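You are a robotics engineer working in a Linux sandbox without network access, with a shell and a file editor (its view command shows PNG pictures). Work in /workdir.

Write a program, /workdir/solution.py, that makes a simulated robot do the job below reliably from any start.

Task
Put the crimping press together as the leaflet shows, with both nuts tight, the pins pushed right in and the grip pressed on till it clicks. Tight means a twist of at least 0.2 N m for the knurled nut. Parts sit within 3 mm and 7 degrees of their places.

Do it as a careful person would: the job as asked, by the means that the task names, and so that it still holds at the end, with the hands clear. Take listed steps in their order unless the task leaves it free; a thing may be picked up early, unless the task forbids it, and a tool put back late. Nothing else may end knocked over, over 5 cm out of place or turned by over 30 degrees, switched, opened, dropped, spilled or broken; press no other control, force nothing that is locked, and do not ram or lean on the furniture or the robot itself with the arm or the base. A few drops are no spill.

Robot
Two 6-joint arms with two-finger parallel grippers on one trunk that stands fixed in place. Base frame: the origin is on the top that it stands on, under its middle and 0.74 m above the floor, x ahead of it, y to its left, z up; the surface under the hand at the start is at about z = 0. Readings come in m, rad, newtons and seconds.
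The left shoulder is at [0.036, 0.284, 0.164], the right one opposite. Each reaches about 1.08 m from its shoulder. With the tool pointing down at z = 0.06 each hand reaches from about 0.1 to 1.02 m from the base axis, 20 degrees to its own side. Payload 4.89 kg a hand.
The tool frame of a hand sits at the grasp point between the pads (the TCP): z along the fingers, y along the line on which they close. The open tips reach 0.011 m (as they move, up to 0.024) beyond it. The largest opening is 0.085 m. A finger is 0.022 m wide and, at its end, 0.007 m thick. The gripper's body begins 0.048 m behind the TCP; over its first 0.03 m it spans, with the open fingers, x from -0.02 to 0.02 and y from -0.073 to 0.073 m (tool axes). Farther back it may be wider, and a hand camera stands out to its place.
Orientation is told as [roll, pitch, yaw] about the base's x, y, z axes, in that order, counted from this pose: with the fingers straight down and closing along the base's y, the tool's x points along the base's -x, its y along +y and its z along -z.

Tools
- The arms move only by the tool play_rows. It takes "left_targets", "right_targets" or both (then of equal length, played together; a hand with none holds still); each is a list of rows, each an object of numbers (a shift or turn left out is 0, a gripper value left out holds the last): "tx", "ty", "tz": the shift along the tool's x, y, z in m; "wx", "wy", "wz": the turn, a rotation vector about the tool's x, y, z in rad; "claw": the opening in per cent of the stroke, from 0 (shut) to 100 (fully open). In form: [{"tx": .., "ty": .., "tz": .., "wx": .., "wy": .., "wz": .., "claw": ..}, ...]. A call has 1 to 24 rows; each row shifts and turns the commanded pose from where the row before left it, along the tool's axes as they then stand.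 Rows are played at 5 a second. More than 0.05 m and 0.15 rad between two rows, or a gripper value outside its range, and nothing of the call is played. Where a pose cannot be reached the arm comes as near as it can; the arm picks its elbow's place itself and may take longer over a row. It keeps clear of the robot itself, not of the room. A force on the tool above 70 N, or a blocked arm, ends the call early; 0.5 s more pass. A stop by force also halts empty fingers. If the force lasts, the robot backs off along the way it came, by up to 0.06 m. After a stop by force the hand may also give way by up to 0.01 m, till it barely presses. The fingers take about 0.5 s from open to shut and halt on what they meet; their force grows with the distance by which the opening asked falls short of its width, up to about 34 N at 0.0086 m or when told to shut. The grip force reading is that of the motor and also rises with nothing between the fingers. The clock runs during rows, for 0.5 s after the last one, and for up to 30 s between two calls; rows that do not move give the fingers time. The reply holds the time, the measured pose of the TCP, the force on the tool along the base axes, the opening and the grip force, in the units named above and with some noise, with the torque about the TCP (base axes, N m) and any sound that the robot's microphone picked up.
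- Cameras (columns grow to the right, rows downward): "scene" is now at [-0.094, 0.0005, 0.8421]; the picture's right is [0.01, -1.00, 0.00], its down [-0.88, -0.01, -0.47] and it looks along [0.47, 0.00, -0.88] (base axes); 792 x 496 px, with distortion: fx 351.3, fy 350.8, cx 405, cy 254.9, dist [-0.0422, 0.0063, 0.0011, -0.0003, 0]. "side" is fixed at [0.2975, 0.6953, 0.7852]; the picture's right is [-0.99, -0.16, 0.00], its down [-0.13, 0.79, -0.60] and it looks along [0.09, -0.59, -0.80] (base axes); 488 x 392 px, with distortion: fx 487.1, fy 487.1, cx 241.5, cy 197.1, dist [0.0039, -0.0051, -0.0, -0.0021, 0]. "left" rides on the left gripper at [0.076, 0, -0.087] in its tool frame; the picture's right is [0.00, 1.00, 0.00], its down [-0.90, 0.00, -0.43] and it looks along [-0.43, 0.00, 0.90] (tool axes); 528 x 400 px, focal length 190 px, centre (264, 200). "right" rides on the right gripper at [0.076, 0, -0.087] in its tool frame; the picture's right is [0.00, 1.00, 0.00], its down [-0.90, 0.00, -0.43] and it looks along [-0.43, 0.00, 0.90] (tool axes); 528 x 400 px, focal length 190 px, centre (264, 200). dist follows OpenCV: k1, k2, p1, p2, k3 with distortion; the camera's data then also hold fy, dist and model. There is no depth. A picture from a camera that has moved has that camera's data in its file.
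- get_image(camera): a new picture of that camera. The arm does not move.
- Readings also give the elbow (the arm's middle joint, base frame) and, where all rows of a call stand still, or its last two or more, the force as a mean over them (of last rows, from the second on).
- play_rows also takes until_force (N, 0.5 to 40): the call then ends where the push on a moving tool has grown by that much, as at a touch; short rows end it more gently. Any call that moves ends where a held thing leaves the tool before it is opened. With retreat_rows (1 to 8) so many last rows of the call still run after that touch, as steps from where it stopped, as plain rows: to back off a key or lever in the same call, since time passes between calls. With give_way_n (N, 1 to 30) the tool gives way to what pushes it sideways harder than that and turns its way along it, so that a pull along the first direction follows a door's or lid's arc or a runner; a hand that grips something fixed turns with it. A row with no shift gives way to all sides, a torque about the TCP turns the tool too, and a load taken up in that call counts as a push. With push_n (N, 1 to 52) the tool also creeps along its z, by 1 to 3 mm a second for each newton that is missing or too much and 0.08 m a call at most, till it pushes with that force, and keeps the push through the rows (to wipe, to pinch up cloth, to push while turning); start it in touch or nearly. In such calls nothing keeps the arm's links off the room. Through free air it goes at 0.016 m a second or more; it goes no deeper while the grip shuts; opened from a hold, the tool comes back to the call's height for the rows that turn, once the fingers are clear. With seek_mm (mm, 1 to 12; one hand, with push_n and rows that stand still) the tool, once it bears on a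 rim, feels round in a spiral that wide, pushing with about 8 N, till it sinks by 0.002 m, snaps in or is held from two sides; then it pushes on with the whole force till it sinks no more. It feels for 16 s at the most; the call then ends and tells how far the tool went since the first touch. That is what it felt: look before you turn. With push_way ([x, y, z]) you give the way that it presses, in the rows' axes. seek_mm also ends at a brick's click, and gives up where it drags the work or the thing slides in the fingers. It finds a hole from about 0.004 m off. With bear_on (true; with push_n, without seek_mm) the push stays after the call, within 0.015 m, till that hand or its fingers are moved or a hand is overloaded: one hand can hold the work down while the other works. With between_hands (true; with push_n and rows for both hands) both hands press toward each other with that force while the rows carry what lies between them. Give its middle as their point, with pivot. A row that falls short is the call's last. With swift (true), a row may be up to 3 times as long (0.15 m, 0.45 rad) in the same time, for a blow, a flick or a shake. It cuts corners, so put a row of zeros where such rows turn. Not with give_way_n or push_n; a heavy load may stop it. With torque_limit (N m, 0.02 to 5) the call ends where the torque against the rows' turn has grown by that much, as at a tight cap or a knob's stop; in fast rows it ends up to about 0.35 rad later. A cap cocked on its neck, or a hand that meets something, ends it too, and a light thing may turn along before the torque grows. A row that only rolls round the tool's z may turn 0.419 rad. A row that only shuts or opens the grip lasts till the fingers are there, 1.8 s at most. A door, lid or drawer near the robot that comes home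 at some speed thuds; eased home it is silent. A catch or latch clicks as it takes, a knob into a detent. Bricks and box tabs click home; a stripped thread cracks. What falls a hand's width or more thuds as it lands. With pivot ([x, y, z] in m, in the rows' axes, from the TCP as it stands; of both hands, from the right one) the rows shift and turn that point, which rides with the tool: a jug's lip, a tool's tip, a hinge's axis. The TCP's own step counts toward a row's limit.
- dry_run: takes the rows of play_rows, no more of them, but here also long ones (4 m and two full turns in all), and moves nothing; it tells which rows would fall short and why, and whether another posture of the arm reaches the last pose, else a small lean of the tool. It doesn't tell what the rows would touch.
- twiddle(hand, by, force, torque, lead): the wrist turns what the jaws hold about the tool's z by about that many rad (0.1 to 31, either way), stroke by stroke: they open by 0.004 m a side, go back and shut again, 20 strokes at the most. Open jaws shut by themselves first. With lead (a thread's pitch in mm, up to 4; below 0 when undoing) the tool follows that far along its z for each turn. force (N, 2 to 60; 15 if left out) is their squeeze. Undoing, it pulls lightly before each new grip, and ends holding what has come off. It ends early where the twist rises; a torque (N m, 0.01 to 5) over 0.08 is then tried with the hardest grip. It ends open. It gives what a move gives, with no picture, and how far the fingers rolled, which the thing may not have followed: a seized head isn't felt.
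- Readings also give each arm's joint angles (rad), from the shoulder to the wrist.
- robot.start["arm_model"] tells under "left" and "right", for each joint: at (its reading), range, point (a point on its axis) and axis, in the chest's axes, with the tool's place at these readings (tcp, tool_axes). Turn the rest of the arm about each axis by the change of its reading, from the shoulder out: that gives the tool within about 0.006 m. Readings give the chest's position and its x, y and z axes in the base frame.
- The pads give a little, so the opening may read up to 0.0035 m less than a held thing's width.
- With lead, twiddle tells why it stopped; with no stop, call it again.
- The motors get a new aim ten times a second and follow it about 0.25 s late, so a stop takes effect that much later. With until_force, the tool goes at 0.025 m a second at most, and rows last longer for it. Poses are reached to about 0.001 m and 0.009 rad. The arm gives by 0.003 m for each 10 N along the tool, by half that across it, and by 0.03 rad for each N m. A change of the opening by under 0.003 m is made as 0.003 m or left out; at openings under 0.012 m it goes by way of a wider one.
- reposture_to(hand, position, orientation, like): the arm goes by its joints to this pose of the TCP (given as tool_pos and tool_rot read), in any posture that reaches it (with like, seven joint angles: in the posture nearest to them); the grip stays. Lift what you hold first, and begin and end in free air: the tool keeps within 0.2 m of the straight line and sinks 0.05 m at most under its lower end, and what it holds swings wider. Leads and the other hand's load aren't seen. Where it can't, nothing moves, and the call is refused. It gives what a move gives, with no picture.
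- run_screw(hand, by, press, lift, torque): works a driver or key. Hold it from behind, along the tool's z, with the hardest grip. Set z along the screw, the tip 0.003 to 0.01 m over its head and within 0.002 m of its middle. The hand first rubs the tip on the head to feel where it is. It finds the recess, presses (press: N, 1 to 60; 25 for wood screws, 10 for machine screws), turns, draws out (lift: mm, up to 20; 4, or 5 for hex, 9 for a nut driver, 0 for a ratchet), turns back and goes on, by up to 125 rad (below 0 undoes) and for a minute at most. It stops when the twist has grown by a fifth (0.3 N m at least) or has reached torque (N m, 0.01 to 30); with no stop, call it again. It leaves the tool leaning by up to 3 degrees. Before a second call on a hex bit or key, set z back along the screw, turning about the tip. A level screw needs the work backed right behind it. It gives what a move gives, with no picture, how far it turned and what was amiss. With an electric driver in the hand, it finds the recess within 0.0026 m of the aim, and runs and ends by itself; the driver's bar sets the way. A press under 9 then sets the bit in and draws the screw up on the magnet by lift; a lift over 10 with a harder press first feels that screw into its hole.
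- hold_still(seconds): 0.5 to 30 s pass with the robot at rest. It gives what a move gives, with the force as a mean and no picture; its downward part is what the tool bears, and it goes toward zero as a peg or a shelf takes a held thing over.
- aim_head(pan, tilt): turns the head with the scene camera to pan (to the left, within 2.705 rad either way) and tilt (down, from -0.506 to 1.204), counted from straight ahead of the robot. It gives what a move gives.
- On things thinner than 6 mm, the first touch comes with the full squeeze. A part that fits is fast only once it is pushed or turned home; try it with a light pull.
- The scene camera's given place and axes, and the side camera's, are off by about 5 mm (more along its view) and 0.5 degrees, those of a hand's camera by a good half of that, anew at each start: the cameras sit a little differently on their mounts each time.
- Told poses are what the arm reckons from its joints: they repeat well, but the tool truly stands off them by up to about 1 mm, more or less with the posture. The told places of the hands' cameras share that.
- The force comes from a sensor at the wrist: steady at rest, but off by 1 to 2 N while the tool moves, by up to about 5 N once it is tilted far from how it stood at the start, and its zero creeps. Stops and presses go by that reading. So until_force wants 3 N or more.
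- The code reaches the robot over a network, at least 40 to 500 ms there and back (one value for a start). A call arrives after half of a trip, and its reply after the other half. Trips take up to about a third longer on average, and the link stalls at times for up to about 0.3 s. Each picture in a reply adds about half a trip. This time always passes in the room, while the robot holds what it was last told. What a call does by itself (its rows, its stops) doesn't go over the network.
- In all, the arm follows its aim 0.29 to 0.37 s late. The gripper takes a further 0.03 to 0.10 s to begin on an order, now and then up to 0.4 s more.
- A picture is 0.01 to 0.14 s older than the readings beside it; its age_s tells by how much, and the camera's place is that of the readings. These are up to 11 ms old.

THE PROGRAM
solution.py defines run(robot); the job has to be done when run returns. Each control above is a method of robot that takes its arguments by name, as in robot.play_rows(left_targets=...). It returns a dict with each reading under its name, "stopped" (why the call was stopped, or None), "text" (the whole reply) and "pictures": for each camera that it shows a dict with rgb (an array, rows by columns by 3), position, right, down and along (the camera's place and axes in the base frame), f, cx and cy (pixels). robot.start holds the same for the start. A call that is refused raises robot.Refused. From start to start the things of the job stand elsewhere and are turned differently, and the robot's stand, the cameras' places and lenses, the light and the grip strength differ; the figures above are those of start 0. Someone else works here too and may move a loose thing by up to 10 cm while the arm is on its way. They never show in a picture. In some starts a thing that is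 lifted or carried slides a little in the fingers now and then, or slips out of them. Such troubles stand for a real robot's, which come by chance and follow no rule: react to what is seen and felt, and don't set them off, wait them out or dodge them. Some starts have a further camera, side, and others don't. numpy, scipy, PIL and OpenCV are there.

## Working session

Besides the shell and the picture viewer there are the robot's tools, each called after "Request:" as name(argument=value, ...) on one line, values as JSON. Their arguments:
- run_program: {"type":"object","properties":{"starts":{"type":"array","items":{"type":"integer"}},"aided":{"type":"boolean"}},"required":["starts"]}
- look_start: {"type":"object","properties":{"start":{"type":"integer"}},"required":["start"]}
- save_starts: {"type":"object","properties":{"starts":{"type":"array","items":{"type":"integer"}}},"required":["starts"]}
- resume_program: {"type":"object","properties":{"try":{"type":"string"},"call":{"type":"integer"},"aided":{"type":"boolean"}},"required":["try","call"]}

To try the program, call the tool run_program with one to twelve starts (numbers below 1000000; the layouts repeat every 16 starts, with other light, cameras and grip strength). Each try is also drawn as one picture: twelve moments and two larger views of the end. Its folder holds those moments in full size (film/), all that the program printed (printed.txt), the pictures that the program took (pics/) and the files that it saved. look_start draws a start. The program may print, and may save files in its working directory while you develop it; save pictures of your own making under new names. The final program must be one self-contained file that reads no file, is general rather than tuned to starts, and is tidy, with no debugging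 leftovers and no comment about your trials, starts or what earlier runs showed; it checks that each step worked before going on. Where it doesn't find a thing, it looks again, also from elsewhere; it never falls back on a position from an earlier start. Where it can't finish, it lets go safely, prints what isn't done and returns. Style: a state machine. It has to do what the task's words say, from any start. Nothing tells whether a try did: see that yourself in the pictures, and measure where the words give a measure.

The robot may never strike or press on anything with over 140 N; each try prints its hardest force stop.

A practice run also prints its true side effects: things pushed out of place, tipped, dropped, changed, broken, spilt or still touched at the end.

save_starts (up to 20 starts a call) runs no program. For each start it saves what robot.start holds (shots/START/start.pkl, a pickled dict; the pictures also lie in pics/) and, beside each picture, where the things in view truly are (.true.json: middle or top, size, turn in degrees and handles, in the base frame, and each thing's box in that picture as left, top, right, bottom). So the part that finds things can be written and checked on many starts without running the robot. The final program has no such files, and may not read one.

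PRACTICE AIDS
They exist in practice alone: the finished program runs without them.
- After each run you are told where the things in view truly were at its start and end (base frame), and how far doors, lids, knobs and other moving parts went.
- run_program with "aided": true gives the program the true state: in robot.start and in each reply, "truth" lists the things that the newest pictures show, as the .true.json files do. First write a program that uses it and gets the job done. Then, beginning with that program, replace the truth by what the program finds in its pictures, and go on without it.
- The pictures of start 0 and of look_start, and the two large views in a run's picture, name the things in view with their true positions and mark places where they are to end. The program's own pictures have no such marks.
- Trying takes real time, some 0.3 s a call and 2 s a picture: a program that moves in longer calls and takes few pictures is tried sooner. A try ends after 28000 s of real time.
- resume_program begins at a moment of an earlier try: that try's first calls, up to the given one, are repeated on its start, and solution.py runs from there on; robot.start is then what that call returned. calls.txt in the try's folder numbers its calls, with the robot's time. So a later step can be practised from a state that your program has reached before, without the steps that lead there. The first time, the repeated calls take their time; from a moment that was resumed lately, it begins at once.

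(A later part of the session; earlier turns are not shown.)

```bash
cd /workdir && cat src/80_job.py
```

```text
# ---------------------------------------------------------------- the job, as a state machine

PATIENCE, SURVEYS, TRIES = 14, 4, 3
GLANCES = [(0.0, 1.1), (0.4, 1.0), (-0.4, 1.0), (0.0, 0.8)]


class State(enum.Enum):
    (FIND_BASE, SURVEY, CHOOSE, APPROACH, PICK, ALIGN, INSERT, RELEASE, CHECK, SECURE,
     RECOVER, SLIPPED, BACK_OUT, REPLAN, SEARCH, FINISH, DONE) = range(17)


class Job:
    """Each state is a method that does its part and names the next state."""

    def __init__(self, robot):
        self.rig = Rig(robot)
        self.world = self.rig.world = World(np.eye(4), [arm.linkage.foot for arm in self.rig.arms])
        self.planner = Planner(self.rig)
        self.watch = Watch(self.rig, self.planner)
        self.todo, self.rounds, self.base_is_known = list(LEAFLET), 0, False
        self.arm = self.rig.arms[0]
        self.thing = self.step = self.grasp = self.delivery = self.fitting = self.spot = None
        self.is_released = self.is_secured = False
        self.setbacks = self.surveys = self.tries = 0

    def run(self, state=State.FIND_BASE):
        while state is not State.DONE and self.setbacks < PATIENCE + 12:
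            try:
                state = getattr(self, state.name.lower())()
            except (Trouble, ValueError) as trouble:
                print(f'{state.name}: {trouble}')
                self.setbacks += 1
                state = State.RECOVER
        print('not done: ' + ', '.join(step.kind.name for step in self.todo) if self.todo else 'the press is assembled')

    # ------------------------------------------------------------ finding

    def find_base(self):
        shot = self.rig.robot.start['pictures']['scene']
        if self.setbacks:
            pan, tilt = GLANCES[self.setbacks - 1]
            self.rig.call('aim_head', pan=pan, tilt=tilt)
            shot = self.rig.call('get_image', camera='scene')['pictures']['scene']
        frame = find_base(shot)
        if frame is None:
            raise Trouble('the base of the press is not in sight')
        self.world.frame = frame
        return State.SURVEY

    def survey(self):
        self.rounds, self.surveys = self.rounds + 1, self.surveys + self.base_is_known
        for arm in self.rig.arms:
            if arm.opening < STROKE - 3:
                arm.park()
                arm.set_opening(STROKE)
        pictures = self.watch.survey(self.rounds - 1)
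        if not self.base_is_known:
            frame = calibrate(self.world.frame, pictures)
            if frame is None:
                raise Trouble('the base of the press is not where it seemed to be')
            self.world.frame, self.base_is_known = frame, True
        self.watch.update(pictures)
        note('survey', self.world.frame[:3, 3], 'lacks', [k.name for k in KINDS if self.world.lacks(k)])
        return State.CHOOSE

    def search(self):
        """Look round the spot where a part was last known."""
        self.setbacks += 1
        arm = min(self.rig.arms, key=lambda arm: np.linalg.norm(arm.linkage.foot - self.spot) - 100 * (arm is self.arm))
        marks = self.spot * (1, 1, 0) + lattice(20, 40, 40, 0)
        marks[:, 2] = self.world.ground(marks) + 15
        self.watch.update(self.watch.look_round(arm, marks, 3, ranges=(220, 280)))
        note('search', self.spot, 'lacks', [k.name for k in KINDS if self.world.lacks(k)])
        return State.CHOOSE

    # ------------------------------------------------------------ one step of the leaflet

    def choose(self):
        if not self.todo or self.setbacks > PATIENCE:
            return State.FINISH
        step, self.is_released, self.is_secured, self.tries = self.todo[0], False, False, 0
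        things = sorted(self.world.loose([step.kind]), key=lambda t: distance(t.pose, self.world.frame @ step.place))
        if self.world.lacks(step.kind) and self.surveys < (1 if things else SURVEYS):
            return State.SURVEY
        if not things:
            print(f'the {step.kind.name} is not to be found')
            return State.FINISH
        for self.thing, self.step, ceiling in self.planner.options(things, step):
            self.grasp = self.planner.grasp(self.thing, self.step, ceiling=ceiling)
            if self.grasp:
                self.arm, self.delivery = self.grasp.arm, self.grasp.delivery
                return State.APPROACH
        self.rig.lift_bars()
        self.spot = self.thing.centre
        print(f'there is no way to take the {step.kind.name} as it seems to lie')
        self.world.forget(self.thing)
        return State.SEARCH

    def approach(self):
        """Go over the part and see just how it lies; from two sides unless it plainly lies flat."""
        arm, thing = self.arm, self.thing
        hover, pictures = self.grasp.pick @ shift(z=-BACK_OFF), []
        arm.other.park()
        if thing.way_out is not None:
            arm.travel(hover, self.grasp.opening)
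            return State.PICK
        if not thing.flat or thing.kind is PIVOT_PIN or self.setbacks:
            pictures += self.watch.look_at(arm, thing.marks, [(hover @ CAMERA)[:3, 3]], skip=[thing], near=hover)
        arm.travel(hover, self.grasp.opening, rest=2)
        pictures.append(self.watch.look(arm))
        guess = self.watch.refit(thing, pictures)
        note('refit', len(pictures), round(guess.evidence), round(guess.share, 2), guess.centre - thing.centre, round(angle(guess.pose[:3, 2], thing.pose[:3, 2]) / DEG, 1), guess.flat)
        if guess.share < (thing.kind.sure if self.setbacks else thing.kind.plain):
            print(f'the {thing.kind.name} is not where it was')
            self.spot = thing.centre
            if self.setbacks:
                self.world.forget(thing)
            return State.SEARCH
        change = guess.pose @ inverse(thing.pose)
        if thing.kind.round:
            change = pose(guess.centre) @ swing(thing.pose[:3, 2], guess.pose[:3, 2]) @ pose(-thing.centre)
        thing.pose, thing.flat = change @ thing.pose, thing.flat and guess.flat
        grasp = self.grasp._replace(pick=change @ self.grasp.pick)
        if twist(change, np.eye(4)) > 4 * DEG or not self.planner.pick_cost(thing, grasp.hold, grasp.pick):
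            grasp = self.planner.grasp(thing, self.step, [arm])
            if not grasp:
                self.setbacks += 1
                return State.CHOOSE
        self.grasp, self.delivery = grasp, grasp.delivery
        if distance(arm.aim, grasp.pick @ shift(z=-BACK_OFF)) > 12 or twist(arm.aim, grasp.pick) > 4 * DEG:
            arm.travel(grasp.pick @ shift(z=-BACK_OFF), grasp.opening)
        return State.PICK

    def pick(self):
        arm, thing, hold, pick = self.arm, self.thing, self.grasp.hold, self.grasp.pick
        arm.move(pick @ shift(z=-BACK_OFF + 14), opening=self.grasp.opening)
        if arm.feel(pick, 4.0, 5.0) > 2:
            raise Trouble(f'the fingers met something over the {thing.kind.name}')
        arm.set_opening(0)
        note('grip', round(arm.opening, 1), hold.width, off(pick, arm.pose), arm.read('wrist_force'), arm.read('grasp_force'))
        if abs(arm.opening - hold.width) > 2.5:
            raise Trouble(f'the fingers missed the {thing.kind.name}')
        seen = inverse(arm.pose) @ pick
        arm.take(thing, shift(seen[0, 3], 0, seen[2, 3]) @ turn(turn_of(seen) * Y) @ inverse(hold.tool))
        self.world.things.remove(thing)
        if arm.feel(pose(35 * Z if thing.way_out is None else thing.way_out) @ arm.aim, 20.0, 5.0) > 5:
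            self.world.things.append(arm.let_go())
            raise Trouble(f'the {thing.kind.name} does not come free')
        return State.ALIGN

    def align(self):
        """Carry the part to the start of its way, and measure how it stands to the press."""
        arm, step, frame = self.arm, self.step, self.world.frame
        arm.travel(shift(z=4) @ Fitting(arm, step, frame, self.delivery).start, rest=2)
        if not isinstance(step, Rest):
            frame, held_at = self.watch.measure_hold(arm, self.tries > 0 or not self.thing.flat)
            has_slid = distance(held_at, arm.held_at) > 3.5 or twist(held_at, arm.held_at) > 4 * DEG
            arm.held_at = held_at
            if has_slid:
                print(f'the {step.kind.name} has slid in the fingers')
                delivery = self.planner.delivery(arm, step, arm.hold)
                if not delivery:
                    return State.REPLAN
                self.delivery = delivery
        fitting = Fitting(arm, step, frame, self.delivery._replace(place=frame @ inverse(self.world.frame) @ self.delivery.place))
        if twist(arm.aim, fitting.start) > 2 * DEG:
            arm.travel(fitting.start, rest=1)
        else:
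            arm.move(fitting.start, rest=1)
        self.fitting, self.spot = fitting, (fitting.goal @ arm.held_at)[:3, 3]
        return State.INSERT

    def insert(self):
        self.rig.heard = ''
        self.fitting.put()
        self.is_secured = not self.step.slack
        self.spot = (self.fitting.goal @ self.arm.held_at)[:3, 3]
        return State.RELEASE

    def release(self):
        """Open the fingers and draw the hand back; the part is taken to be in its place till it is looked at."""
        arm, thing = self.arm, self.arm.let_go()
        thing.pose, thing.flat, thing.way_out = self.delivery.place, True, None
        self.fitting, self.is_released = None, not isinstance(self.step, Rest)
        self.world.things += [thing] * self.is_released
        arm.set_opening(arm.held_width + LET_GO)
        arm.move(arm.aim @ shift(z=-45), 12, rest=2)
        return State.CHECK if self.is_released else State.SEARCH

    def check(self):
        """See whether the part is in its place; from more sides where the first look leaves a doubt."""
        thing, step, arm = self.thing, self.step, self.arm
        pictures = [self.watch.look(arm)]
        allowed = 4.0 + step.slack * (not self.is_secured)
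        short, share = self.watch.check(thing, step, pictures)
        if share < thing.kind.sure or short > allowed or self.setbacks and not self.is_secured:
            pictures += self.watch.look_round(arm, thing.marks, 2, skip=[thing])
            short, share = self.watch.check(thing, step, pictures)
        if share < thing.kind.sure * (0.3 if self.is_secured else 1):
            print(f'the {step.kind.name} is not in its place')
            self.world.things.remove(thing)
            self.is_released = False
            return State.SEARCH
        if short > allowed or not (self.is_secured or step.drop or step.slack):
            print(f'the {step.kind.name} has to be put in anew')
            way = self.world.frame[:3, :3] @ step.way
            thing.pose = pose(-short * way) @ thing.pose
            thing.way_out = (short - step.run - HOVER * (step.kind is not DIE)) * way
            self.setbacks += 1
            return State.CHOOSE
        if step.slack and not self.is_secured:
            return State.SECURE
        print(f'the {step.kind.name} is in')
        thing.fitted = True
        self.rig.lift_bars()
        self.todo.pop(0)
        self.setbacks = self.surveys = 0
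        return State.CHOOSE

    def secure(self):
        if self.step.kind is NUT:
            screw_down(self.arm, self.spot)
        else:
            press_on(self.arm, self.spot, self.world.frame[:3, :3] @ self.step.way)
        self.is_secured = True
        self.arm.move(self.arm.aim @ shift(z=-45), 12, rest=2)
        return State.CHECK

    # ------------------------------------------------------------ when something goes wrong

    def recover(self):
        """Sort out what the hand holds after a trouble, and get it clear."""
        arm = self.arm
        if not self.base_is_known:
            return State.FIND_BASE if self.setbacks <= len(GLANCES) else State.FINISH
        if self.setbacks > PATIENCE + 8:
            return State.FINISH
        if arm.has_slipped:
            return State.SLIPPED
        if arm.held:
            return State.BACK_OUT if self.fitting else State.REPLAN
        if self.grasp and arm.opening < self.grasp.opening:
            arm.set_opening(self.grasp.opening)
        for each in self.rig.arms:
            each.come_clear()
        if self.is_released and not self.thing.fitted:
            return State.CHECK
        if self.grasp is None or self.thing.fitted:
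            return State.CHOOSE
        if self.setbacks > 2:
            arm.barred.append(self.grasp.pick)
        self.spot = self.thing.centre
        return State.SEARCH

    def slipped(self):
        """The part has left the fingers, or is barely held.  Over its place it may have fallen into it."""
        arm, place = self.arm, self.delivery.place[:3, 3]
        last = apply(arm.pose @ arm.held_at, arm.held.shape.middle)
        if self.fitting or np.linalg.norm((last - place)[:2]) < 25 and arm.opening < 2.5:
            self.spot = self.spot if self.fitting else place
            return State.RELEASE
        if arm.opening > 2.5:
            arm.held_width = arm.opening
            return State.REPLAN
        arm.let_go()
        arm.set_opening(self.grasp.opening)
        self.spot = last
        return State.SEARCH

    def back_out(self):
        if not self.fitting.back_out():
            return State.RELEASE
        self.fitting, self.tries = None, self.tries + 1
        return State.ALIGN if self.tries < TRIES else State.REPLAN

    def replan(self):
        """Find another way to bring the held part to its place, else set it down."""
        arm, step = self.arm, self.todo[0]
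        self.tries += 1
        arm.barred += [self.delivery.place @ inverse(arm.held_at)] * (self.tries > 1)
        self.thing.pose = arm.pose @ arm.held_at
        for step in [step] * (self.tries < TRIES) + self.planner.rests(self.thing, step):
            delivery = self.planner.delivery(arm, step, arm.hold)
            if delivery:
                self.step, self.delivery = step, delivery
                return State.ALIGN
        self.rig.lift_bars()
        self.step, self.tries = self.todo[0], 0
        raise Trouble(f'there is no place for the {self.thing.kind.name}')

    def finish(self):
        """Put down what is still held, and take the hands away."""
        for arm in self.rig.arms:
            if arm.held:
                arm.let_go()
                arm.feel(shift(z=-250) @ arm.aim, 4.0, 5.0)
                arm.set_opening(arm.opening + LET_GO)
                arm.move(arm.aim @ shift(z=-45), 12)
        for arm in self.rig.arms if self.base_is_known else ():
            arm.come_clear()
            arm.park()
        return State.DONE


def run(robot):
    Job(robot).run()
```

```bash
cd /workdir && cat src/70_watch.py src/75_fit.py
```

```text
# ---------------------------------------------------------------- watching the work

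# Places of the left camera in the press frame, with the tool's yaw and pitch in degrees; the right ones mirror them.
SURVEY = [(170, 300, 290, 0, 0), (20, 330, 290, 0, 10), (-100, 250, 290, 0, 25), (-20, 90, 290, 0, 20),
          (90, 110, 290, 0, 0), (-10, 70, 270, -90, 0), (-90, 0, 220, 0, -10)]
WIDER_SURVEY = [(-110, 140, 240, -40, 30), (-60, 300, 230, 0, 35), (40, 470, 250, 30, 15), (200, 450, 240, 0, 10),
                (230, 290, 230, -20, 15), (110, 200, 230, 0, 0), (130, 110, 260, -90, 10), (-50, 170, 250, -90, 0)]
LOCAL = (1.2, 1.2, 0.01, 1e-4, 1e-4, 0.003)
GRIPPED, SLID = (0.3, 0.1, 0.05, 0.003, 0.003, 0.003), (3, 0.2, 3, 0.02, 0.1, 0.02)


class Watch:
    """Takes pictures and keeps the world in step with them."""

    def __init__(self, rig, planner):
        self.rig, self.world, self.planner = rig, rig.world, planner

    def look(self, arm):
        picture = arm.look()
        picture.wood = [(BOARD, self.world.frame)]
        return picture

    def look_from(self, arm, poses):
        """A list with the picture from the first of the tool poses to which there is a way; else an empty one."""
        for T in itertools.islice((T for T in poses if arm.hand_gap(T, arm.opening) > 14), 6):
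            way = arm.route(arm.aim, T, arm.opening)
            if way:
                with contextlib.suppress(OutOfReach):
                    arm.follow(way, rest=2)
                    return [self.look(arm)]
        return []

    def look_at(self, arm, marks, eyes, ranges=(160, 200, 260), skip=(), near=None):
        """As look_from, for a view of some points from another side than that of the eyes."""
        bodies = self.world.bodies([TABLE, BOARD, *skip]) + arm.other.screen
        return self.look_from(arm, self.planner.views(arm, marks, eyes, arm.aim if near is None else near, ranges, bodies))

    def look_round(self, arm, marks, count, **more):
        """Pictures of some points from several sides; by the other arm where this one finds no view."""
        pictures = []
        for looker in (arm, arm.other):
            for _ in range(0 if pictures else count):
                looker.other.park()
                pictures += self.look_at(looker, marks, [p.eye for p in pictures], **more)
        arm.other.park()
        return pictures

    def survey(self, round_):
        """Pictures of the whole work area; each round looks from other places."""
        pictures = []
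        aside = turn(2.4 * round_ * Z)[:3, 0] * 45 * (round_ > 1)
        for arm, side in zip(self.rig.arms, SIDES):
            arm.other.park()
            for x, y, z, yaw, pitch in WIDER_SURVEY if round_ % 2 else SURVEY:
                eye = self.world.frame @ pose(aside + (x, side * y, z)) @ hanging(side * yaw * DEG, pitch * DEG)
                pictures += self.look_from(arm, [shift(z=up) @ eye @ pose(-CAMERA[:3, 3]) for up in (0, 50, 100)])
        return pictures

    def refit(self, thing, pictures):
        """The best guess of a loose thing's pose, near the one that it had."""
        views = pictures, self.world.bodies([TABLE, BOARD, thing])
        finder = Finder(self.world, pictures)
        guesses = [finder.identify(thing.kind, [(thing.pose, spread)], views, span, 1)
                   for spread in ([FLAT, FREE] if len(pictures) > 1 else [FLAT]) for span in (0, 8)]
        if any(distance(thing.pose, self.world.frame @ home) < 25 for home in thing.kind.homes):
            guesses.append(finder.at_home(thing.kind, [thing]))
        return max(guesses, key=lambda g: g.evidence * (1 - min(np.linalg.norm(g.centre - thing.centre) / 25, 0.2)))

    def update(self, pictures):
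        """Forget the loose things that are no longer where they were, and find those that are lacking."""
        finder = Finder(self.world, pictures)
        for thing in self.world.loose():
            views = [p for p in finder.views_of(thing.centre + 4 * Z, [thing])[0] if np.linalg.norm(p.eye - thing.centre) < 330]
            if views:
                guess = self.refit(thing, views)
                if guess.share < thing.kind.sure / 2 or np.linalg.norm(guess.centre - thing.centre) > 4:
                    note('gone', thing.kind.name, thing.centre, round(guess.share, 2), guess.centre)
                    self.world.things.remove(thing)
        finder.search(KINDS)

    def local_frame(self, picture, focus, others=()):
        """The press frame, set right across the line of sight to a place: free of the errors of the arm."""
        world = self.world
        frame = Estimate(world.frame, LOCAL, pose(focus) @ swing(Z, focus - picture.eye))
        members = [(BASE, world.frame, BASE)] + [(t.shape, t.pose, t) for t in world.things if t.fitted]
        sightings = [Sighting(picture, shape, frame, world.bodies([TABLE, BOARD, key]) + list(others), offset=inverse(world.frame) @ T)
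                     for shape, T, key in members]
        adjust(sightings, [frame], (3, 2, 2))
        note('frame', round(agreement(sightings)[1], 2), apply(frame.pose @ inverse(world.frame), focus) - focus, turn_of(frame.pose @ inverse(world.frame)) * 1000)
        return frame.pose

    def hold_fits(self, arm, pictures, tools):
        """The held part's pose in the tool frame as it was gripped and as it may have slid, each with its evidence.

        The tools are the holding hand's pose as each picture has it.
        """
        kind, pinch = arm.held.kind, shift(z=tip_reach(arm.opening) - 6)
        bodies = self.world.bodies([TABLE, BOARD])

        def sightings(T, spread=None):
            estimate = Estimate(T, spread, pinch)
            return [Sighting(p, kind.shape, estimate, bodies + (arm.screen if k else []), tool)
                    for k, (p, tool) in enumerate(zip(pictures, tools))]

        def fit(T, spread):
            seen = sightings(T, spread)
            adjust(seen, [seen[0].estimate], (3, 2, 2))
            return Guess(*agreement(seen, kind.colour), kind, seen[0].estimate.pose, False)

        shifts, starts = lattice(1.2, 12, 0, 12), []
        for tilt in np.arange(-30, 31, 3) * DEG:
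            T = pinch @ turn(tilt * Y) @ inverse(pinch) @ arm.held_at
            support = sum(s.support(shifts, kind.colour, 2) for s in sightings(T))
            starts.append((support.max(), pose(shifts[support.argmax()]) @ T))
        best = sorted(starts, key=lambda start: start[0])[-2:]
        return fit(arm.held_at, GRIPPED), strongest(fit(T, SLID) for T in [arm.held_at] + [T for _, T in best])

    def measure_hold(self, arm, doubt):
        """Look at the held part and the press, with the other arm too where the part seems to have slid.

        Gives the press frame and the part's pose in the tool frame.
        """
        picture, part = self.look(arm), (arm.held.shape, arm.pose @ arm.held_at)
        centre = apply(part[1], arm.held.shape.middle)
        frame = self.local_frame(picture, centre, [part])
        firm, slid = self.hold_fits(arm, [picture], [picture.tool])
        corners = arm.held.shape.corners
        drift = np.linalg.norm(picture.pixels(apply(picture.tool @ slid.pose, corners)) - picture.pixels(apply(part[1], corners)), axis=1)
        note('in hand', round(firm.evidence), round(slid.evidence), round(firm.share, 2), round(slid.share, 2), 'drift', round(drift.mean(), 1), off(arm.held_at, slid.pose))
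        if not doubt and (drift.mean() < 1.2 or slid.evidence < 1.5 * firm.evidence + 8):
            return frame, firm.pose
        for witness in self.look_at(arm.other, Thing(arm.held.kind, part[1]).marks, [picture.eye], (190, 230, 280)):
            tool = self.local_frame(witness, centre, [part] + arm.screen) @ inverse(frame) @ picture.tool
            firm, slid = self.hold_fits(arm, [picture, witness], [picture.tool, tool])
            note('witness', round(firm.evidence), round(slid.evidence), round(firm.share, 2), round(slid.share, 2), off(arm.held_at, slid.pose))
        arm.other.park()
        if max(firm.share, slid.share) < arm.held.kind.sure:
            raise Trouble(f'the {arm.held.kind.name} does not show in the hand')
        return frame, slid.pose if slid.evidence > firm.evidence + (0.1 if doubt else 0.3) * abs(firm.evidence) else firm.pose

    def check(self, thing, step, pictures):
        """How far short of its place a part is seen, and how well it shows there."""
        frames = [self.local_frame(picture, thing.centre) for picture in pictures]
        bodies, place = self.world.bodies([TABLE, BOARD, thing]), inverse(self.world.frame) @ thing.pose

        def sightings(back):
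            T = pose(-back * step.way) @ place
            estimate = Estimate(T, (0.7, 0.7, 0.7, 0.01, 0.01, 0.01), shift(*T[:3, 3]))
            return [Sighting(p, thing.shape, estimate, bodies, frame) for p, frame in zip(pictures, frames)]

        def fit(back):
            seen = sightings(back)
            adjust(seen, [seen[0].estimate], (3, 2, 2))
            return *agreement(seen, thing.kind.colour), (place - seen[0].estimate.pose)[:3, 3] @ step.way

        backs = np.arange(-3, step.run + 1, 1.0)
        support = sum(s.support(-np.outer(backs, step.way), thing.kind.colour) for s in sightings(0))
        there, elsewhere = fit(0), fit(backs[support.argmax()])
        note('check', np.round(there, 2), np.round(elsewhere, 2))
        _, share, short = elsewhere if elsewhere[0] > 1.25 * there[0] + 5 else there
        return short, share


# ---------------------------------------------------------------- putting a held part in its place

HOVER = 6.0
PITCH, TIGHT = 1.25, 0.2


class Fitting:
    """The last stretch of a step: the tool pose with the part in its place, and the way there."""

    def __init__(self, arm, step, frame, delivery):
        self.arm, self.step, self.short, self.name = arm, step, delivery.short, step.kind.name
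        self.way = frame[:3, :3] @ step.way
        self.goal = delivery.place @ inverse(arm.held_at)

    def at(self, back):
        return pose(-back * self.way) @ self.goal

    @property
    def start(self):
        return shift(z=HOVER) @ self.at(self.step.run) if self.step is LEAFLET[0] else self.at(self.step.run + HOVER)

    @property
    def left(self):
        """How far the part still is from its place."""
        return (self.goal - self.arm.pose)[:3, 3] @ self.way

    def follow_hand(self):
        """Take the sideways position to which the part has guided the hand as the true one."""
        self.goal = pose((self.arm.pose - self.at(self.left))[:3, 3]) @ self.goal

    def seek(self):
        self.arm.seek(self.way, 10.0)
        note('seek', self.arm.rig.reading['stopped'], 'left', round(self.left, 2), off(self.at(self.left), self.arm.pose))
        self.follow_hand()

    def advance(self, back, force, step):
        """Go on up to that far from the place, or till something pushes back; tells whether it got there."""
        self.arm.feel(self.at(back), force, step, via=self.at((self.goal - self.arm.aim)[:3, 3] @ self.way))
        note('advance', back, 'left', round(self.left, 2), off(self.at(self.left), self.arm.pose), self.arm.read('wrist_force'), self.arm.read('wrist_torque'))
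        return self.left < back + 1.5

    def thread(self, back):
        """Bring the part up to that far from its place, slowly at each rim, and feel for the way where it sticks."""
        stops = [b for entry in self.step.entries for b in (entry + 3, entry - 4) if b > back] + [back]
        for k, stop in enumerate(stops):
            remedies = [self.follow_hand, self.seek, self.seek]
            while self.left > stop + 1.5 and not self.advance(stop, 6.0, 2.0 if k % 2 or self.left - stop < 8 else 5.0):
                if not remedies:
                    raise Trouble(f'the {self.name} sticks {self.left:.0f} mm short of its place')
                remedies.pop(0)()
            if not k:
                self.arm.aim = self.arm.pose

    def level(self):
        """Stand the die on the base before its slot and take it anew, so that it lies level in the fingers."""
        arm, width = self.arm, self.arm.held_width
        arm.feel(shift(z=-5) @ self.at(self.step.run), 3.0, 1.5)
        part, held = self.at(self.step.run) @ arm.held_at, arm.let_go()
        arm.set_opening(width + 5)
        arm.aim = arm.pose
        arm.set_opening(0)
        part[:2, 3] += (arm.pose - self.at(self.step.run))[:2, 3]
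        arm.take(held, inverse(arm.pose) @ part)
        note('level', off(self.at(self.step.run), arm.pose), arm.read('wrist_force'))
        self.goal = shift(z=arm.pose[2, 3] - self.goal[2, 3] + 0.15) @ self.goal

    def push_home(self, push):
        """Push till the part bears; tells whether it is home."""
        arm = self.arm
        self.advance(min(self.step.slack, self.left) - 3 - push / 2.5, push, 1.2)
        bears = arm.rig.reading['stopped'] or -arm.read('wrist_force') @ self.way > 4
        if not arm.rig.reading['stopped']:
            arm.move(arm.pose)
        return bears and self.left < self.step.slack + 2.5

    def put(self):
        """Bring the part home, or as near as the hand may go."""
        step = self.step
        if isinstance(step, Rest):
            self.advance(self.short or -25, 3.0, 2.0)
            return
        if step.kind is DIE:
            self.level()
        self.thread(self.short or step.slack + 4)
        if not self.short and not any(self.push_home(more * step.push) for more in (1.0, 1.4)):
            raise Trouble(f'the {self.name} stopped {self.left - step.slack:.1f} mm short of its place')

    def back_out(self):
        """Draw the part back to the start; tells whether it came."""
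        return self.arm.feel(self.at(self.step.run + HOVER * (self.step.kind is not DIE)), 15.0) < 3


def turn_nut(arm, by, step, torque):
    """Take the nut anew and turn it on; tells whether the twist rose to that torque."""
    arm.roll_to(2.9, PITCH, 35.0)
    arm.set_opening(0)
    arm.aim = arm.pose
    if abs(arm.opening - 26) > 2.5:
        raise Trouble('the fingers missed the nut')
    stopped = arm.roll_to(2.9 - by, PITCH, step=step, torque_limit=torque)['stopped']
    note('turn', by, torque, round(2.9 - arm.spin, 2), arm.read('wrist_force'), arm.read('wrist_torque'), arm.read('grasp_force'), bool(stopped), arm.rig.heard)
    return 'torque' in (stopped or '')


def screw_down(arm, place):
    """Run a nut that stands on its stud down in long strokes, then tighten it slowly, well past the twist that is asked."""
    over = pose(place + (6.5 + tip_reach(26)) * Z, (swing(arm.aim[:3, 2], -Z) @ arm.aim)[:3, :3])
    arm.travel(shift(z=30) @ over, 35.0)
    if arm.feel(over, 4.0, 5.0) > 2:
        raise Trouble('the fingers met something over the nut')
    spin = arm.spin
    is_tight = any(turn_nut(arm, 5.8, 0.41, 0.75 * TIGHT) and turn_nut(arm, 1.1, 0.05, TIGHT) for _ in range(12))
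    for _ in range(4):
        if not is_tight or turn_nut(arm, 1.1, 0.05, 1.8 * TIGHT):
            break
    arm.set_opening(35.0)
    arm.aim = arm.pose
    arm.roll_to(spin)
    if not is_tight:
        raise Trouble('the nut does not get tight')


def press_on(arm, place, way):
    """Push the grip along its rod with the side of the shut fingers, till it clicks."""
    down, end = unit(way * way[2] - Z), place - GRIP.shape.corners[:, 2].max() * way
    arm.set_opening(0)
    touches = [pose(end - 11 * way + (8 - tip_reach(0)) * down, np.column_stack([s * way, cross(down, s * way), down]))
               for s in SIDES]
    for touch in sorted(touches, key=lambda T: twist(T, arm.aim)):
        start = pose(-14 * way) @ touch
        poses = arm.route(arm.aim, start, 0)
        if poses:
            arm.follow(poses)
            for force in (22.0, 28.0):
                arm.feel(pose(11 * way) @ touch, force, 1.2)
                note('press', off(touch, arm.pose), arm.read('wrist_force'), arm.rig.reading['stopped'], arm.rig.heard)
                arm.move(start)
                if re.search('snap|click', arm.rig.heard):
                    return
    raise Trouble('the grip does not click')
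```

```bash
cd /workdir && cat dev/lib.py dev/hook.py dev/mk.py; cat src/30_hand.py
```

```text
import glob,pickle,sys,os,time,json
for _f in sorted(glob.glob('/workdir/src/*.py')): exec(compile(open(_f).read(),_f,'exec'))
sys.path.insert(0,'/workdir/tmp')
from vw import tile
def start(s): return pickle.load(open(f'/workdir/shots/{s}/start.pkl','rb'))
def survey(s):
    d=pickle.load(open(glob.glob(f'/workdir/runs/00[56]_start{s}/survey.pkl')[0],'rb'))
    mounts={k:Estimate(CAMERA,(3,3,3,.006,.006,.006)) for k in('left','right')}
    pics=[Picture(v['shot'],v['tool'],mounts[v['side']],v['opening']) for v in d['views']]
    for p,v in zip(pics,d['views']): p.name=v['side']+v['name']; p.shot=v['shot']; p.read=v['tool']
    return d['frame'],pics,mounts
def truth(s):
    seen={}
    for f in glob.glob(f'/workdir/shots/{s}/pics/*.true.json'):
        for t in json.load(open(f))['things']: seen[(t['name'],tuple(t['centre']))]=t
    return [(n,np.array(c)*1000,t) for (n,c),t in sorted(seen.items())]
def show(p,centre,k=4,w=200,h=200,items=(),label='',img=None):
    c=p.pixels(np.array([centre],float))[0]
    M=np.array([[-k,0,k*c[0]+w/2],[0,-k,k*c[1]+h/2]])
    im=cv2.warpAffine(np.ascontiguousarray(p.rgb[:,:,::-1] if img is None else img),M,(w,h),flags=cv2.INTER_CUBIC); im=(255*(im/255.)**0.8).astype(np.uint8)
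    for shape,T in items:
        u=Sighting(p,shape,Estimate(T),None).edges()[1]
        for a in u@M[:,:2].T+M[:,2]:
            if abs(a).max()<5000: cv2.circle(im,tuple(np.round(a*4).astype(int)),3,(255,0,255),-1,cv2.LINE_AA,2)
    cv2.putText(im,label,(3,12),0,0.42,(0,0,255),1)
    return im
np.set_printoptions(precision=2,suppress=True,linewidth=200)
def calibrated(s):
    F,pics,m=survey(s); f=f'/workdir/tmp/cal{s}.pkl'
    if not os.path.exists(f): G=calibrate(F,pics); pickle.dump((G,{k:v.pose for k,v in m.items()}),open(f,'wb'))
    G,mm=pickle.load(open(f,'rb'))
    for k in m: m[k].pose=mm[k]
    return G,pics
def bestviews(pics,c,n,bodies=()):
    ok=[p for p in pics if p.shows(np.array([c],float),bodies)[0]]
    return sorted(ok,key=lambda p:np.linalg.norm(p.pose[:3,3]-c))[:n]
def closeup(name,side,s=2,d='runs/003_start2'):
    shot=pickle.load(open(f'/workdir/{d}/v_{name}.pkl','rb'))
    G,mm=pickle.load(open(f'/workdir/tmp/cal{s}.pkl','rb'))
    axes=Rotation.from_matrix(np.stack([shot['right'],shot['down'],shot['along']],1)).as_matrix()
    tool=pose(1000*shot['position'],axes)@inverse(CAMERA)@shift(-0.28,0.48,0)
    p=Picture(shot,tool,Estimate(mm[side]),85); p.wood=[(BOARD,G)]; p.name=name; return p
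def found(s):
    K={k.name:k for k in KINDS}
    return [Thing(K[n],T) for n,T in pickle.load(open(f'/workdir/tmp/found{s}.pkl','rb'))[0]]
class FakeRobot:
    Refused=RuntimeError
    def __init__(s,i): s.start=start(i)
FEET=[np.array(v,float) for v in([60,420,0],[60,-420,0],[-15,0,0])]
def note(*a): print('   ',*a)
def off(A,B):
    D=inverse(A)@B
    return f'<{D[:3,3]} {(turn_of(D)*1000).round().astype(int)}>'
class Rec:
    """One recorded look: picture, world, held part."""
    def __init__(s,d,l):
        s.d,s.l,s.call,s.state,s.side,s.done=d,l,l['calls'],l['state'],l['side'],l['done']; s.i=['left','right'].index(s.side)
        s.held=l['held'][s.i]; s.name=f"{os.path.basename(d)[:3]}s{d.split('start')[1]}c{s.call}"
    def world(s):
        w=World(s.l['frame'],FEET)
        for k,T,flat,fitted in s.l['things']: w.things.append(Thing(KINDS[k],T,flat)); w.things[-1].fitted=fitted
        return w
    def picture(s):
        f=s.l['file']
        shot=dict(rgb=cv2.imread(f+'.png')[:,:,::-1].copy(),**{k:s.l[k] for k in('f','cx','cy')}) if 'f' in s.l else None
        if shot is None:
            j=json.load(open(f+'.json')); shot=dict(rgb=cv2.imread(f+'.png')[:,:,::-1].copy(),f=j['f'],cx=j['cx'],cy=j['cy'])
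        p=Picture(shot,s.l['tool'],Estimate(s.l['mounts'][s.i],(3,3,3,.006,.006,.006)),s.l['opening']); p.wood=[(BOARD,s.l['frame'])]; p.name=s.name
        return p
    def rig(s):
        import types
        rig=Rig(FakeRobot(8)); rig.world=s.world; rig.reading=dict(rig.reading)
        for a,T,o,h,m in zip(rig.arms,s.l['poses'],s.l['openings'],s.l['held'],s.l['mounts']):
            e=Rotation.from_matrix((T@inverse(hanging()))[:3,:3]).as_euler('xyz')
            rig.reading.update({a.side+'_tool_pos':T[:3,3]/1000,a.side+'_tool_rot':e,a.side+'_opening':o/1000}); a.aim=T; a.mount.pose=m
            if h: a.take(Thing(KINDS[h[0]],np.eye(4)),h[1])
        return rig
    @property
    def arm(s): return s.rig.arms[s.i]
    @property
    def watch(s): return Watch(s.rig,Planner(s.rig))
def recs(pat,state=None):
    out=[]
    for d in sorted(glob.glob(f'/workdir/runs/{pat}' if 'start' in pat else f'/workdir/runs/{pat}*')):
        if not os.path.exists(d+'/dev.pkl'): continue
        ls=pickle.load(open(d+'/dev.pkl','rb'))['looks']
        fs=sorted((f[:-4] for f in glob.glob(d+'/pics/*.png') if f.endswith(('_left.png','_right.png'))),key=lambda f:int(os.path.basename(f).split('_')[0]))
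        for l,f in zip(ls,fs[-len(ls):]):
            assert f.endswith(l['side']); l['file']=f
        out+=[Rec(d,l) for l in ls if state in(None,l['state'])]
    return out
def calls(pat): return pickle.load(open(glob.glob(f'/workdir/runs/{pat}')[0]+'/dev.pkl','rb'))['log']
class KinRobot(FakeRobot):
    """Follows rows exactly; no contacts.  hook(name,kw) may give a dict of overrides."""
    def __init__(s,i,width=0):
        super().__init__(i); s.r=dict(s.start); s.width=width; s.n=0; s.hook=lambda n,k:{}; s.time=0
        s.T={k:pose(1000*np.array(s.r[k+'_tool_pos']))@hanging(*s.r[k+'_tool_rot'][::-1]) for k in('left','right')}
        s.L={k:Linkage(s.r['arm_model'][k],1000*np.array(s.r['chest position'])) for k in s.T}
    def put(s,k,T):
        s.T[k]=T; q=s.L[k].solve(T,False); j=list(s.r[k+'_joint angles']); last=j[-1]*s.L[k].spin_sign
        j[-1]=(last+wrap(q[5]-last))*s.L[k].spin_sign; assert abs(j[-1])<3.06,'joint 6'
        s.r.update({k+'_tool_pos':T[:3,3]/1000,k+'_tool_rot':Rotation.from_matrix((T@inverse(hanging()))[:3,:3]).as_euler('xyz'),k+'_joint angles':j})
    def play_rows(s,**kw):
        s.r=dict(s.r,text='',stopped=None); s.n+=1
        for k in s.T:
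            rows=kw.get(k+'_targets',[]); assert len(rows)<=24; s.time+=len(rows)*0.2+0.5*bool(rows)
            for w in rows:
                d=np.array([w[a] for a in('tx','ty','tz')])*1000; v=np.array([w[a] for a in('wx','wy','wz')])
                assert np.linalg.norm(d)<=50 and (np.linalg.norm(v)<=0.15 or np.linalg.norm(v[:2])<1e-4 and abs(v[2])<0.419),w
                s.put(k,s.T[k]@pose(d)@turn(v))
                if 'claw' in w: s.r[k+'_opening']=max(w['claw']*STROKE/100,s.width)/1000
        s.r.update(s.hook('play_rows',kw)); return s.r
    def twiddle(s,**kw): return dict(s.r,text='torque asked')


# ---- dev hook
import pickle, time, base64, traceback
np.set_printoptions(precision=2, suppress=True, linewidth=250)
RESUME = None
STOP_AT = 99
SKIP = []
PATIENCE = 9
_job = None
def note(*a): print(f'  [{_job.rig.calls} {_job.rig.reading["clock"]:.0f}s]', *a)
def off(A, B):
    D = inverse(A) @ B
    return f'<{D[:3, 3]} {(turn_of(D) * 1000).round().astype(int)}>'
def snapshot(job):
    kk = {k: i for i, k in enumerate(KINDS)}
    return dict(frame=job.world.frame, things=[(kk[t.kind], t.pose, t.flat, t.fitted) for t in job.world.things],
                mounts=[a.mount.pose for a in job.rig.arms], done=LEAFLET.index(job.todo[0]) if job.todo else 17, rounds=job.rounds,
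                held=[(kk[a.held.kind], a.held_at) if a.held else None for a in job.rig.arms],
                aims=[a.aim for a in job.rig.arms], calls=job.rig.calls, model=job.model)
_call, _look, _choose = Rig.call, Arm.look, Job.choose
_log, _looks, _snaps = [], [], []
def call(self, name, **kw):
    self.calls += 1
    t = time.time()
    r = _call(self, name, **kw)
    _log.append((self.calls, name, {k: v for k, v in kw.items() if 'targets' not in k}, r['text'], self.reading['clock'], time.time() - t))
    if r.get('truth') is not None and name == 'get_image': self.truth = r['truth']
    return r
def look(self):
    p = _look(self)
    tr = getattr(self.rig, 'truth', None)
    _looks.append(dict(side=self.side, tool=p.tool, opening=p.opening, state=getattr(_job, 'now', None), truth=tr, target=_job.thing and KINDS.index(_job.thing.kind), poses=[a.pose for a in self.rig.arms], openings=[a.opening for a in self.rig.arms], **snapshot(_job)))
    if tr and self.held:
        try:
            T = p.tool @ self.held_at; c = apply(T, self.held.shape.middle)
            t = min((t for t in (tr['things'] if isinstance(tr, dict) else tr) if t['name'] == self.held.kind.name), key=lambda t: np.linalg.norm(1000 * np.array(t['centre']) - c))
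            note('TRUE held', (1000 * np.array(t['centre']) - c) @ p.tool[:3, :3], 'tilt', t['tilt'], round(angle(T[:3, 2], Z) / DEG, 1))
        except Exception: pass
    return p
def choose(self):
    _snaps.append(snapshot(self))
    if self.todo and LEAFLET.index(self.todo[0]) >= STOP_AT: return State.DONE
    s = _choose(self)
    if s is State.APPROACH:
        g = self.grasp
        note('==', self.thing.kind.name, 'REST' * isinstance(self.step, Rest), g.arm.side, f'cost {g.cost:.1f} hold {g.hold.cost:.1f} lean {lean_of(g.pick) / DEG:.0f}->{lean_of(g.delivery.place @ g.hold.tool) / DEG:.0f} short {g.delivery.short}', self.thing.centre.round())
    return s
Rig.call, Arm.look, Job.choose, Rig.calls = call, look, choose, 0
def _tag(name):
    f = getattr(Job, name)
    def g(self):
        self.now = name
        return f(self)
    setattr(Job, name, g)
for _s in State:
    if hasattr(Job, _s.name.lower()): _tag(_s.name.lower())
_run = Job.run
def run(robot):
    global _job
    t0, state = time.time(), State.FIND_BASE
    snap = pickle.loads(base64.b64decode(RESUME)) if RESUME and robot.start['clock'] > 5 else None
    if snap: robot.start.update(snap['model'])
    job = _job = Job(robot)
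    job.model = {k: robot.start[k] for k in ('arm_model', 'chest position')}
    if snap:
        job.world.frame, job.rounds, job.rig.calls, state = snap['frame'], snap['rounds'], snap['calls'], State.CHOOSE
        for k, T, flat, fitted in snap['things']:
            job.world.things.append(Thing(KINDS[k], T, flat)); job.world.things[-1].fitted = fitted
        for a, m, aim in zip(job.rig.arms, snap['mounts'], snap['aims']): a.mount.pose, a.aim = m, aim
        job.todo, job.base_is_known = job.todo[snap['done']:], True
    if not snap: job.todo = [s for s in job.todo if s.kind not in SKIP]
    try: _run(job, state)
    except Exception: traceback.print_exc(); print(traceback.format_exc()[-1500:])
    pickle.dump(dict(looks=_looks, snaps=_snaps, log=_log), open('dev.pkl', 'wb'))
    print('clock', job.rig.reading['clock'], 'real', round(time.time() - t0), 'cpu', round(time.process_time()))
#!/usr/bin/env python3
"""mk.py [run_dir done] [stop=N] [extra.py]: build solution.py with the dev hook; prints the call to resume from."""
import sys,glob,pickle,base64,ast
a=sys.argv[1:]; s=''.join(open(f).read() for f in sorted(glob.glob('/workdir/src/*.py')))+open('/workdir/dev/hook.py').read()
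for x in [x for x in a if x.startswith('stop=')]: s=s.replace('STOP_AT = 99','STOP_AT = '+x[5:]); a.remove(x)
for x in [x for x in a if x.startswith('skip=')]: s=s.replace('SKIP = []','SKIP = ['+x[5:]+']'); a.remove(x)
for x in [x for x in a if x.endswith('.py')]: s+='\n'+open(x).read(); a.remove(x)
if a:
    d=glob.glob(f'/workdir/runs/{a[0]}*')[0]; snaps=[k for k in pickle.load(open(d+'/dev.pkl','rb'))['snaps'] if k['done']==int(a[1])]
    k=snaps[int(a[2]) if len(a)>2 else 0]
    s=s.replace('RESUME = None','RESUME = '+repr(base64.b64encode(pickle.dumps(k)).decode())); print(d,'call',k['calls'])
ast.parse(s); open('/workdir/solution.py','w').write(s); print(s.count('\n'),'lines')


# ---------------------------------------------------------------- the robot's own shape

STROKE = 85.2
CAMERA = shift(76, 0, -87) @ turn(-0.4445 * Y) @ turn(np.pi / 2 * Z)
POLE_BALLS = np.linspace((-15, 0, 0, 45), (-60, 0, 850, 45), 26)
HAND_BALLS = np.array([(79, 0, -97, 22), (55, 0, -110, 12), (-42, 0, -101, 28), (0, 0, -105, 42), (0, 0, -140, 42)], float)
ROUGH_HAND = np.vstack([HAND_BALLS, [(0, y, z, r) for s in SIDES for y, z, r in ((s * 35, -65, 35), (s * 45, -10, 22))]])


def tip_reach(opening):
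    """How far the finger tips lie beyond the TCP."""
    return np.sqrt(57.15 ** 2 - (opening / 2 - 6) ** 2) - 32.9


def pad(opening, side):
    tip = tip_reach(opening)
    return box((-11, 11), side * (opening / 2 + np.array([0.2, 6.8])), (tip - 37.5, tip))


@functools.lru_cache(None)
def hand_pieces(opening):
    y, tip = opening / 2, tip_reach(opening)
    knuckle = (60 + 8 * np.sqrt(opening / STROKE), -63 - 0.3 * opening)
    outlines = [(9.5, [(y + 6, tip - 7), (y + 12, tip - 7), (y + 13.5, tip - 40), (y + 6, tip - 40)]),
                (14, [(y + 2, tip - 38), (y + 13, tip - 38), (y + 29, tip - 45), (y + 22, tip - 53), (y + 2, tip - 48)]),
                (12, [(y + 29, tip - 45), (y + 19, tip - 50), (knuckle[0] - 14, knuckle[1] - 4), knuckle]),
                (19.5, [(y + 2, tip - 46), (y + 13, tip - 50), (20, -82), (7, -80)])]
    pieces = [slab([(-22, -48), (22, -48), (41, -70), (38, -95), (-38, -95), (-41, -70)], 0, (-18, 18))]
    for s in SIDES:
        pieces += [pad(opening, s)] + [slab([(s * a, b) for a, b in outline], 0, (-half, half)) for half, outline in outlines]
    return pieces


@functools.lru_cache(None)
def hand_shape(opening):
    return Shape(hand_pieces(opening), spacing=100.0)


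WRIST = Shape([rod(42, -260, -90), box((-68, 100), (-24, 24), (-122, -76))], spacing=100.0)


@functools.lru_cache(None)
def hand_balls(opening):
    """The hand as rows of x, y, z, radius; the rough parts behind the fingers get some slack."""
    points = np.vstack([skin_of(corners, 4.0 if corners[:, 2].min() > -35 else 7.0) for corners in hand_pieces(opening)])
    return np.vstack([np.c_[points, np.where(points[:, 2] < tip_reach(opening) - 39, 1.5, 0.0)], HAND_BALLS])


def balls_along(capsules, step=35.0):
    ends = np.array([[(*a, r), (*b, r)] for a, b, r in capsules])
    counts = (np.linalg.norm(ends[:, 1] - ends[:, 0], axis=1) / step).astype(int) + 1
    return np.vstack([a + np.outer(np.arange(n + 1) / n, b - a) for (a, b), n in zip(ends, counts)])


def gap_between(a, b):
    return (cdist(a[:, :3], b[:, :3]) - a[:, 3:] - b[:, 3]).min()


class Linkage:
    """Kinematics of one arm, elbow up, from the robot's own description of it."""

    def __init__(self, model, chest):
        points = chest + 1000 * np.array(model['point'])
        self.foot = points[0] * (1, 1, 0)
        self.height = points[1][2]
        self.upper, self.fore, self.wrist, self.flange = 425.0, 392.0, 100.0, 242.0
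        self.offset = 134.0 * np.sign(-self.foot[1])
        self.ranges = np.array(model['range'])
        self.spin_sign = -np.sign(np.array(model['tool_axes'])[2] @ model['axis'][-1])

    def frame(self, pan):
        return np.array([np.cos(pan), np.sin(pan), 0]), np.array([-np.sin(pan), np.cos(pan), 0])

    def solve(self, T, strict=True):
        """Pan, lift, bend and the wrist's nod, cock and spin for a tool pose, or None."""
        centre = T[:3, 3] - self.flange * T[:3, 2] - self.foot
        if np.hypot(*centre[:2]) < abs(self.offset) + 15:
            return None
        pan = heading(centre) - np.arcsin(self.offset / np.hypot(*centre[:2]))
        ahead, across = self.frame(pan)
        cock = np.arcsin(T[:3, 2] @ across)
        if abs(cock) > 1.2:
            return None
        link = unit(cross(T[:3, 2], across))
        first = centre - self.wrist * link
        out, up = first @ ahead, first[2] - self.height
        cosine = (out ** 2 + up ** 2 - self.upper ** 2 - self.fore ** 2) / (2 * self.upper * self.fore)
        bend = np.arccos(np.clip(cosine, -1, 1))
        lift = np.arctan2(out, up) - np.arctan2(self.fore * np.sin(bend), self.upper + self.fore * np.cos(bend))
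        nod = np.arctan2(link[2], link @ ahead)
        spin = np.arctan2(-T[:3, 1] @ link, -T[:3, 0] @ link)
        joints = np.array([pan, lift, 0, bend, lift + bend + nod, np.pi / 2, spin])
        inside = (joints > self.ranges[:, 0] + 0.05) & (joints < self.ranges[:, 1] - 0.05)
        if strict and not (bend > 0.3 and inside[[0, 1, 3, 4, 6]].all()):
            return None
        return np.array([pan, lift, bend, nod, cock, spin])

    def axes(self, pan, nod, cock, spin):
        return (turn(pan * Z) @ turn(-nod * Y) @ turn(cock * X) @ hanging(spin))[:3, :3]

    def links(self, T, posture):
        """Balls that fill the shoulder and upper arm, the forearm, and the wrist."""
        pan, lift, bend, nod = posture[:4]
        ahead, across = self.frame(pan)
        inward = across * np.sign(self.offset)
        shoulder = self.foot + self.height * Z
        elbow = shoulder + self.upper * (np.sin(lift) * ahead + np.cos(lift) * Z)
        first = elbow + self.fore * (np.sin(lift + bend) * ahead + np.cos(lift + bend) * Z)
        centre = T[:3, 3] - self.flange * T[:3, 2]
        link = np.cos(nod) * ahead + np.sin(nod) * Z
        root = [(self.foot + 20 * Z, self.foot + 60 * Z, 68), (self.foot + 60 * Z, shoulder + 20 * Z, 60),
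                (shoulder + 38 * inward, shoulder + 158 * inward, 60), (shoulder + 138 * inward, elbow + 138 * inward, 50)]
        fore = [(elbow + 27 * inward, elbow + 147 * inward, 56), (elbow + 7 * inward, first + 7 * inward, 40)]
        wrist = [(first - 13 * inward, first + 127 * inward, 40), (centre - 120 * link, centre, 40),
                 (centre - 20 * T[:3, 2], centre + 100 * T[:3, 2], 40)]
        return balls_along(root), balls_along(fore), balls_along(wrist)

    def sweep(self, A, B):
        """Tool poses from A to B, swung round the arm's foot, or None if either is out of reach."""
        a, b = self.solve(A, strict=False), self.solve(B)
        if a is None or b is None:
            return None
        ends = [np.r_[heading(T[:3, 3] - self.foot), np.hypot(*(T[:3, 3] - self.foot)[:2]), T[2, 3], q[[0, 3, 4, 5]]]
                for T, q in ((A, a), (B, b))]
        poses = []
        for way, out, z, *wrist in np.linspace(*ends, 41):
            poses.append(pose(self.foot + (out * np.cos(way), out * np.sin(way), z), self.axes(*wrist)))
        need = max(max(distance(p, q) / 46, np.linalg.norm(turn_of(inverse(p) @ q)) / 0.14) for p, q in zip(poses, poses[1:]))
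        count = int(40 * need) + 1
        return [pose(self.foot + (out * np.cos(way), out * np.sin(way), z), self.axes(*wrist))
                for way, out, z, *wrist in np.linspace(*ends, count + 1)[1:]]
```

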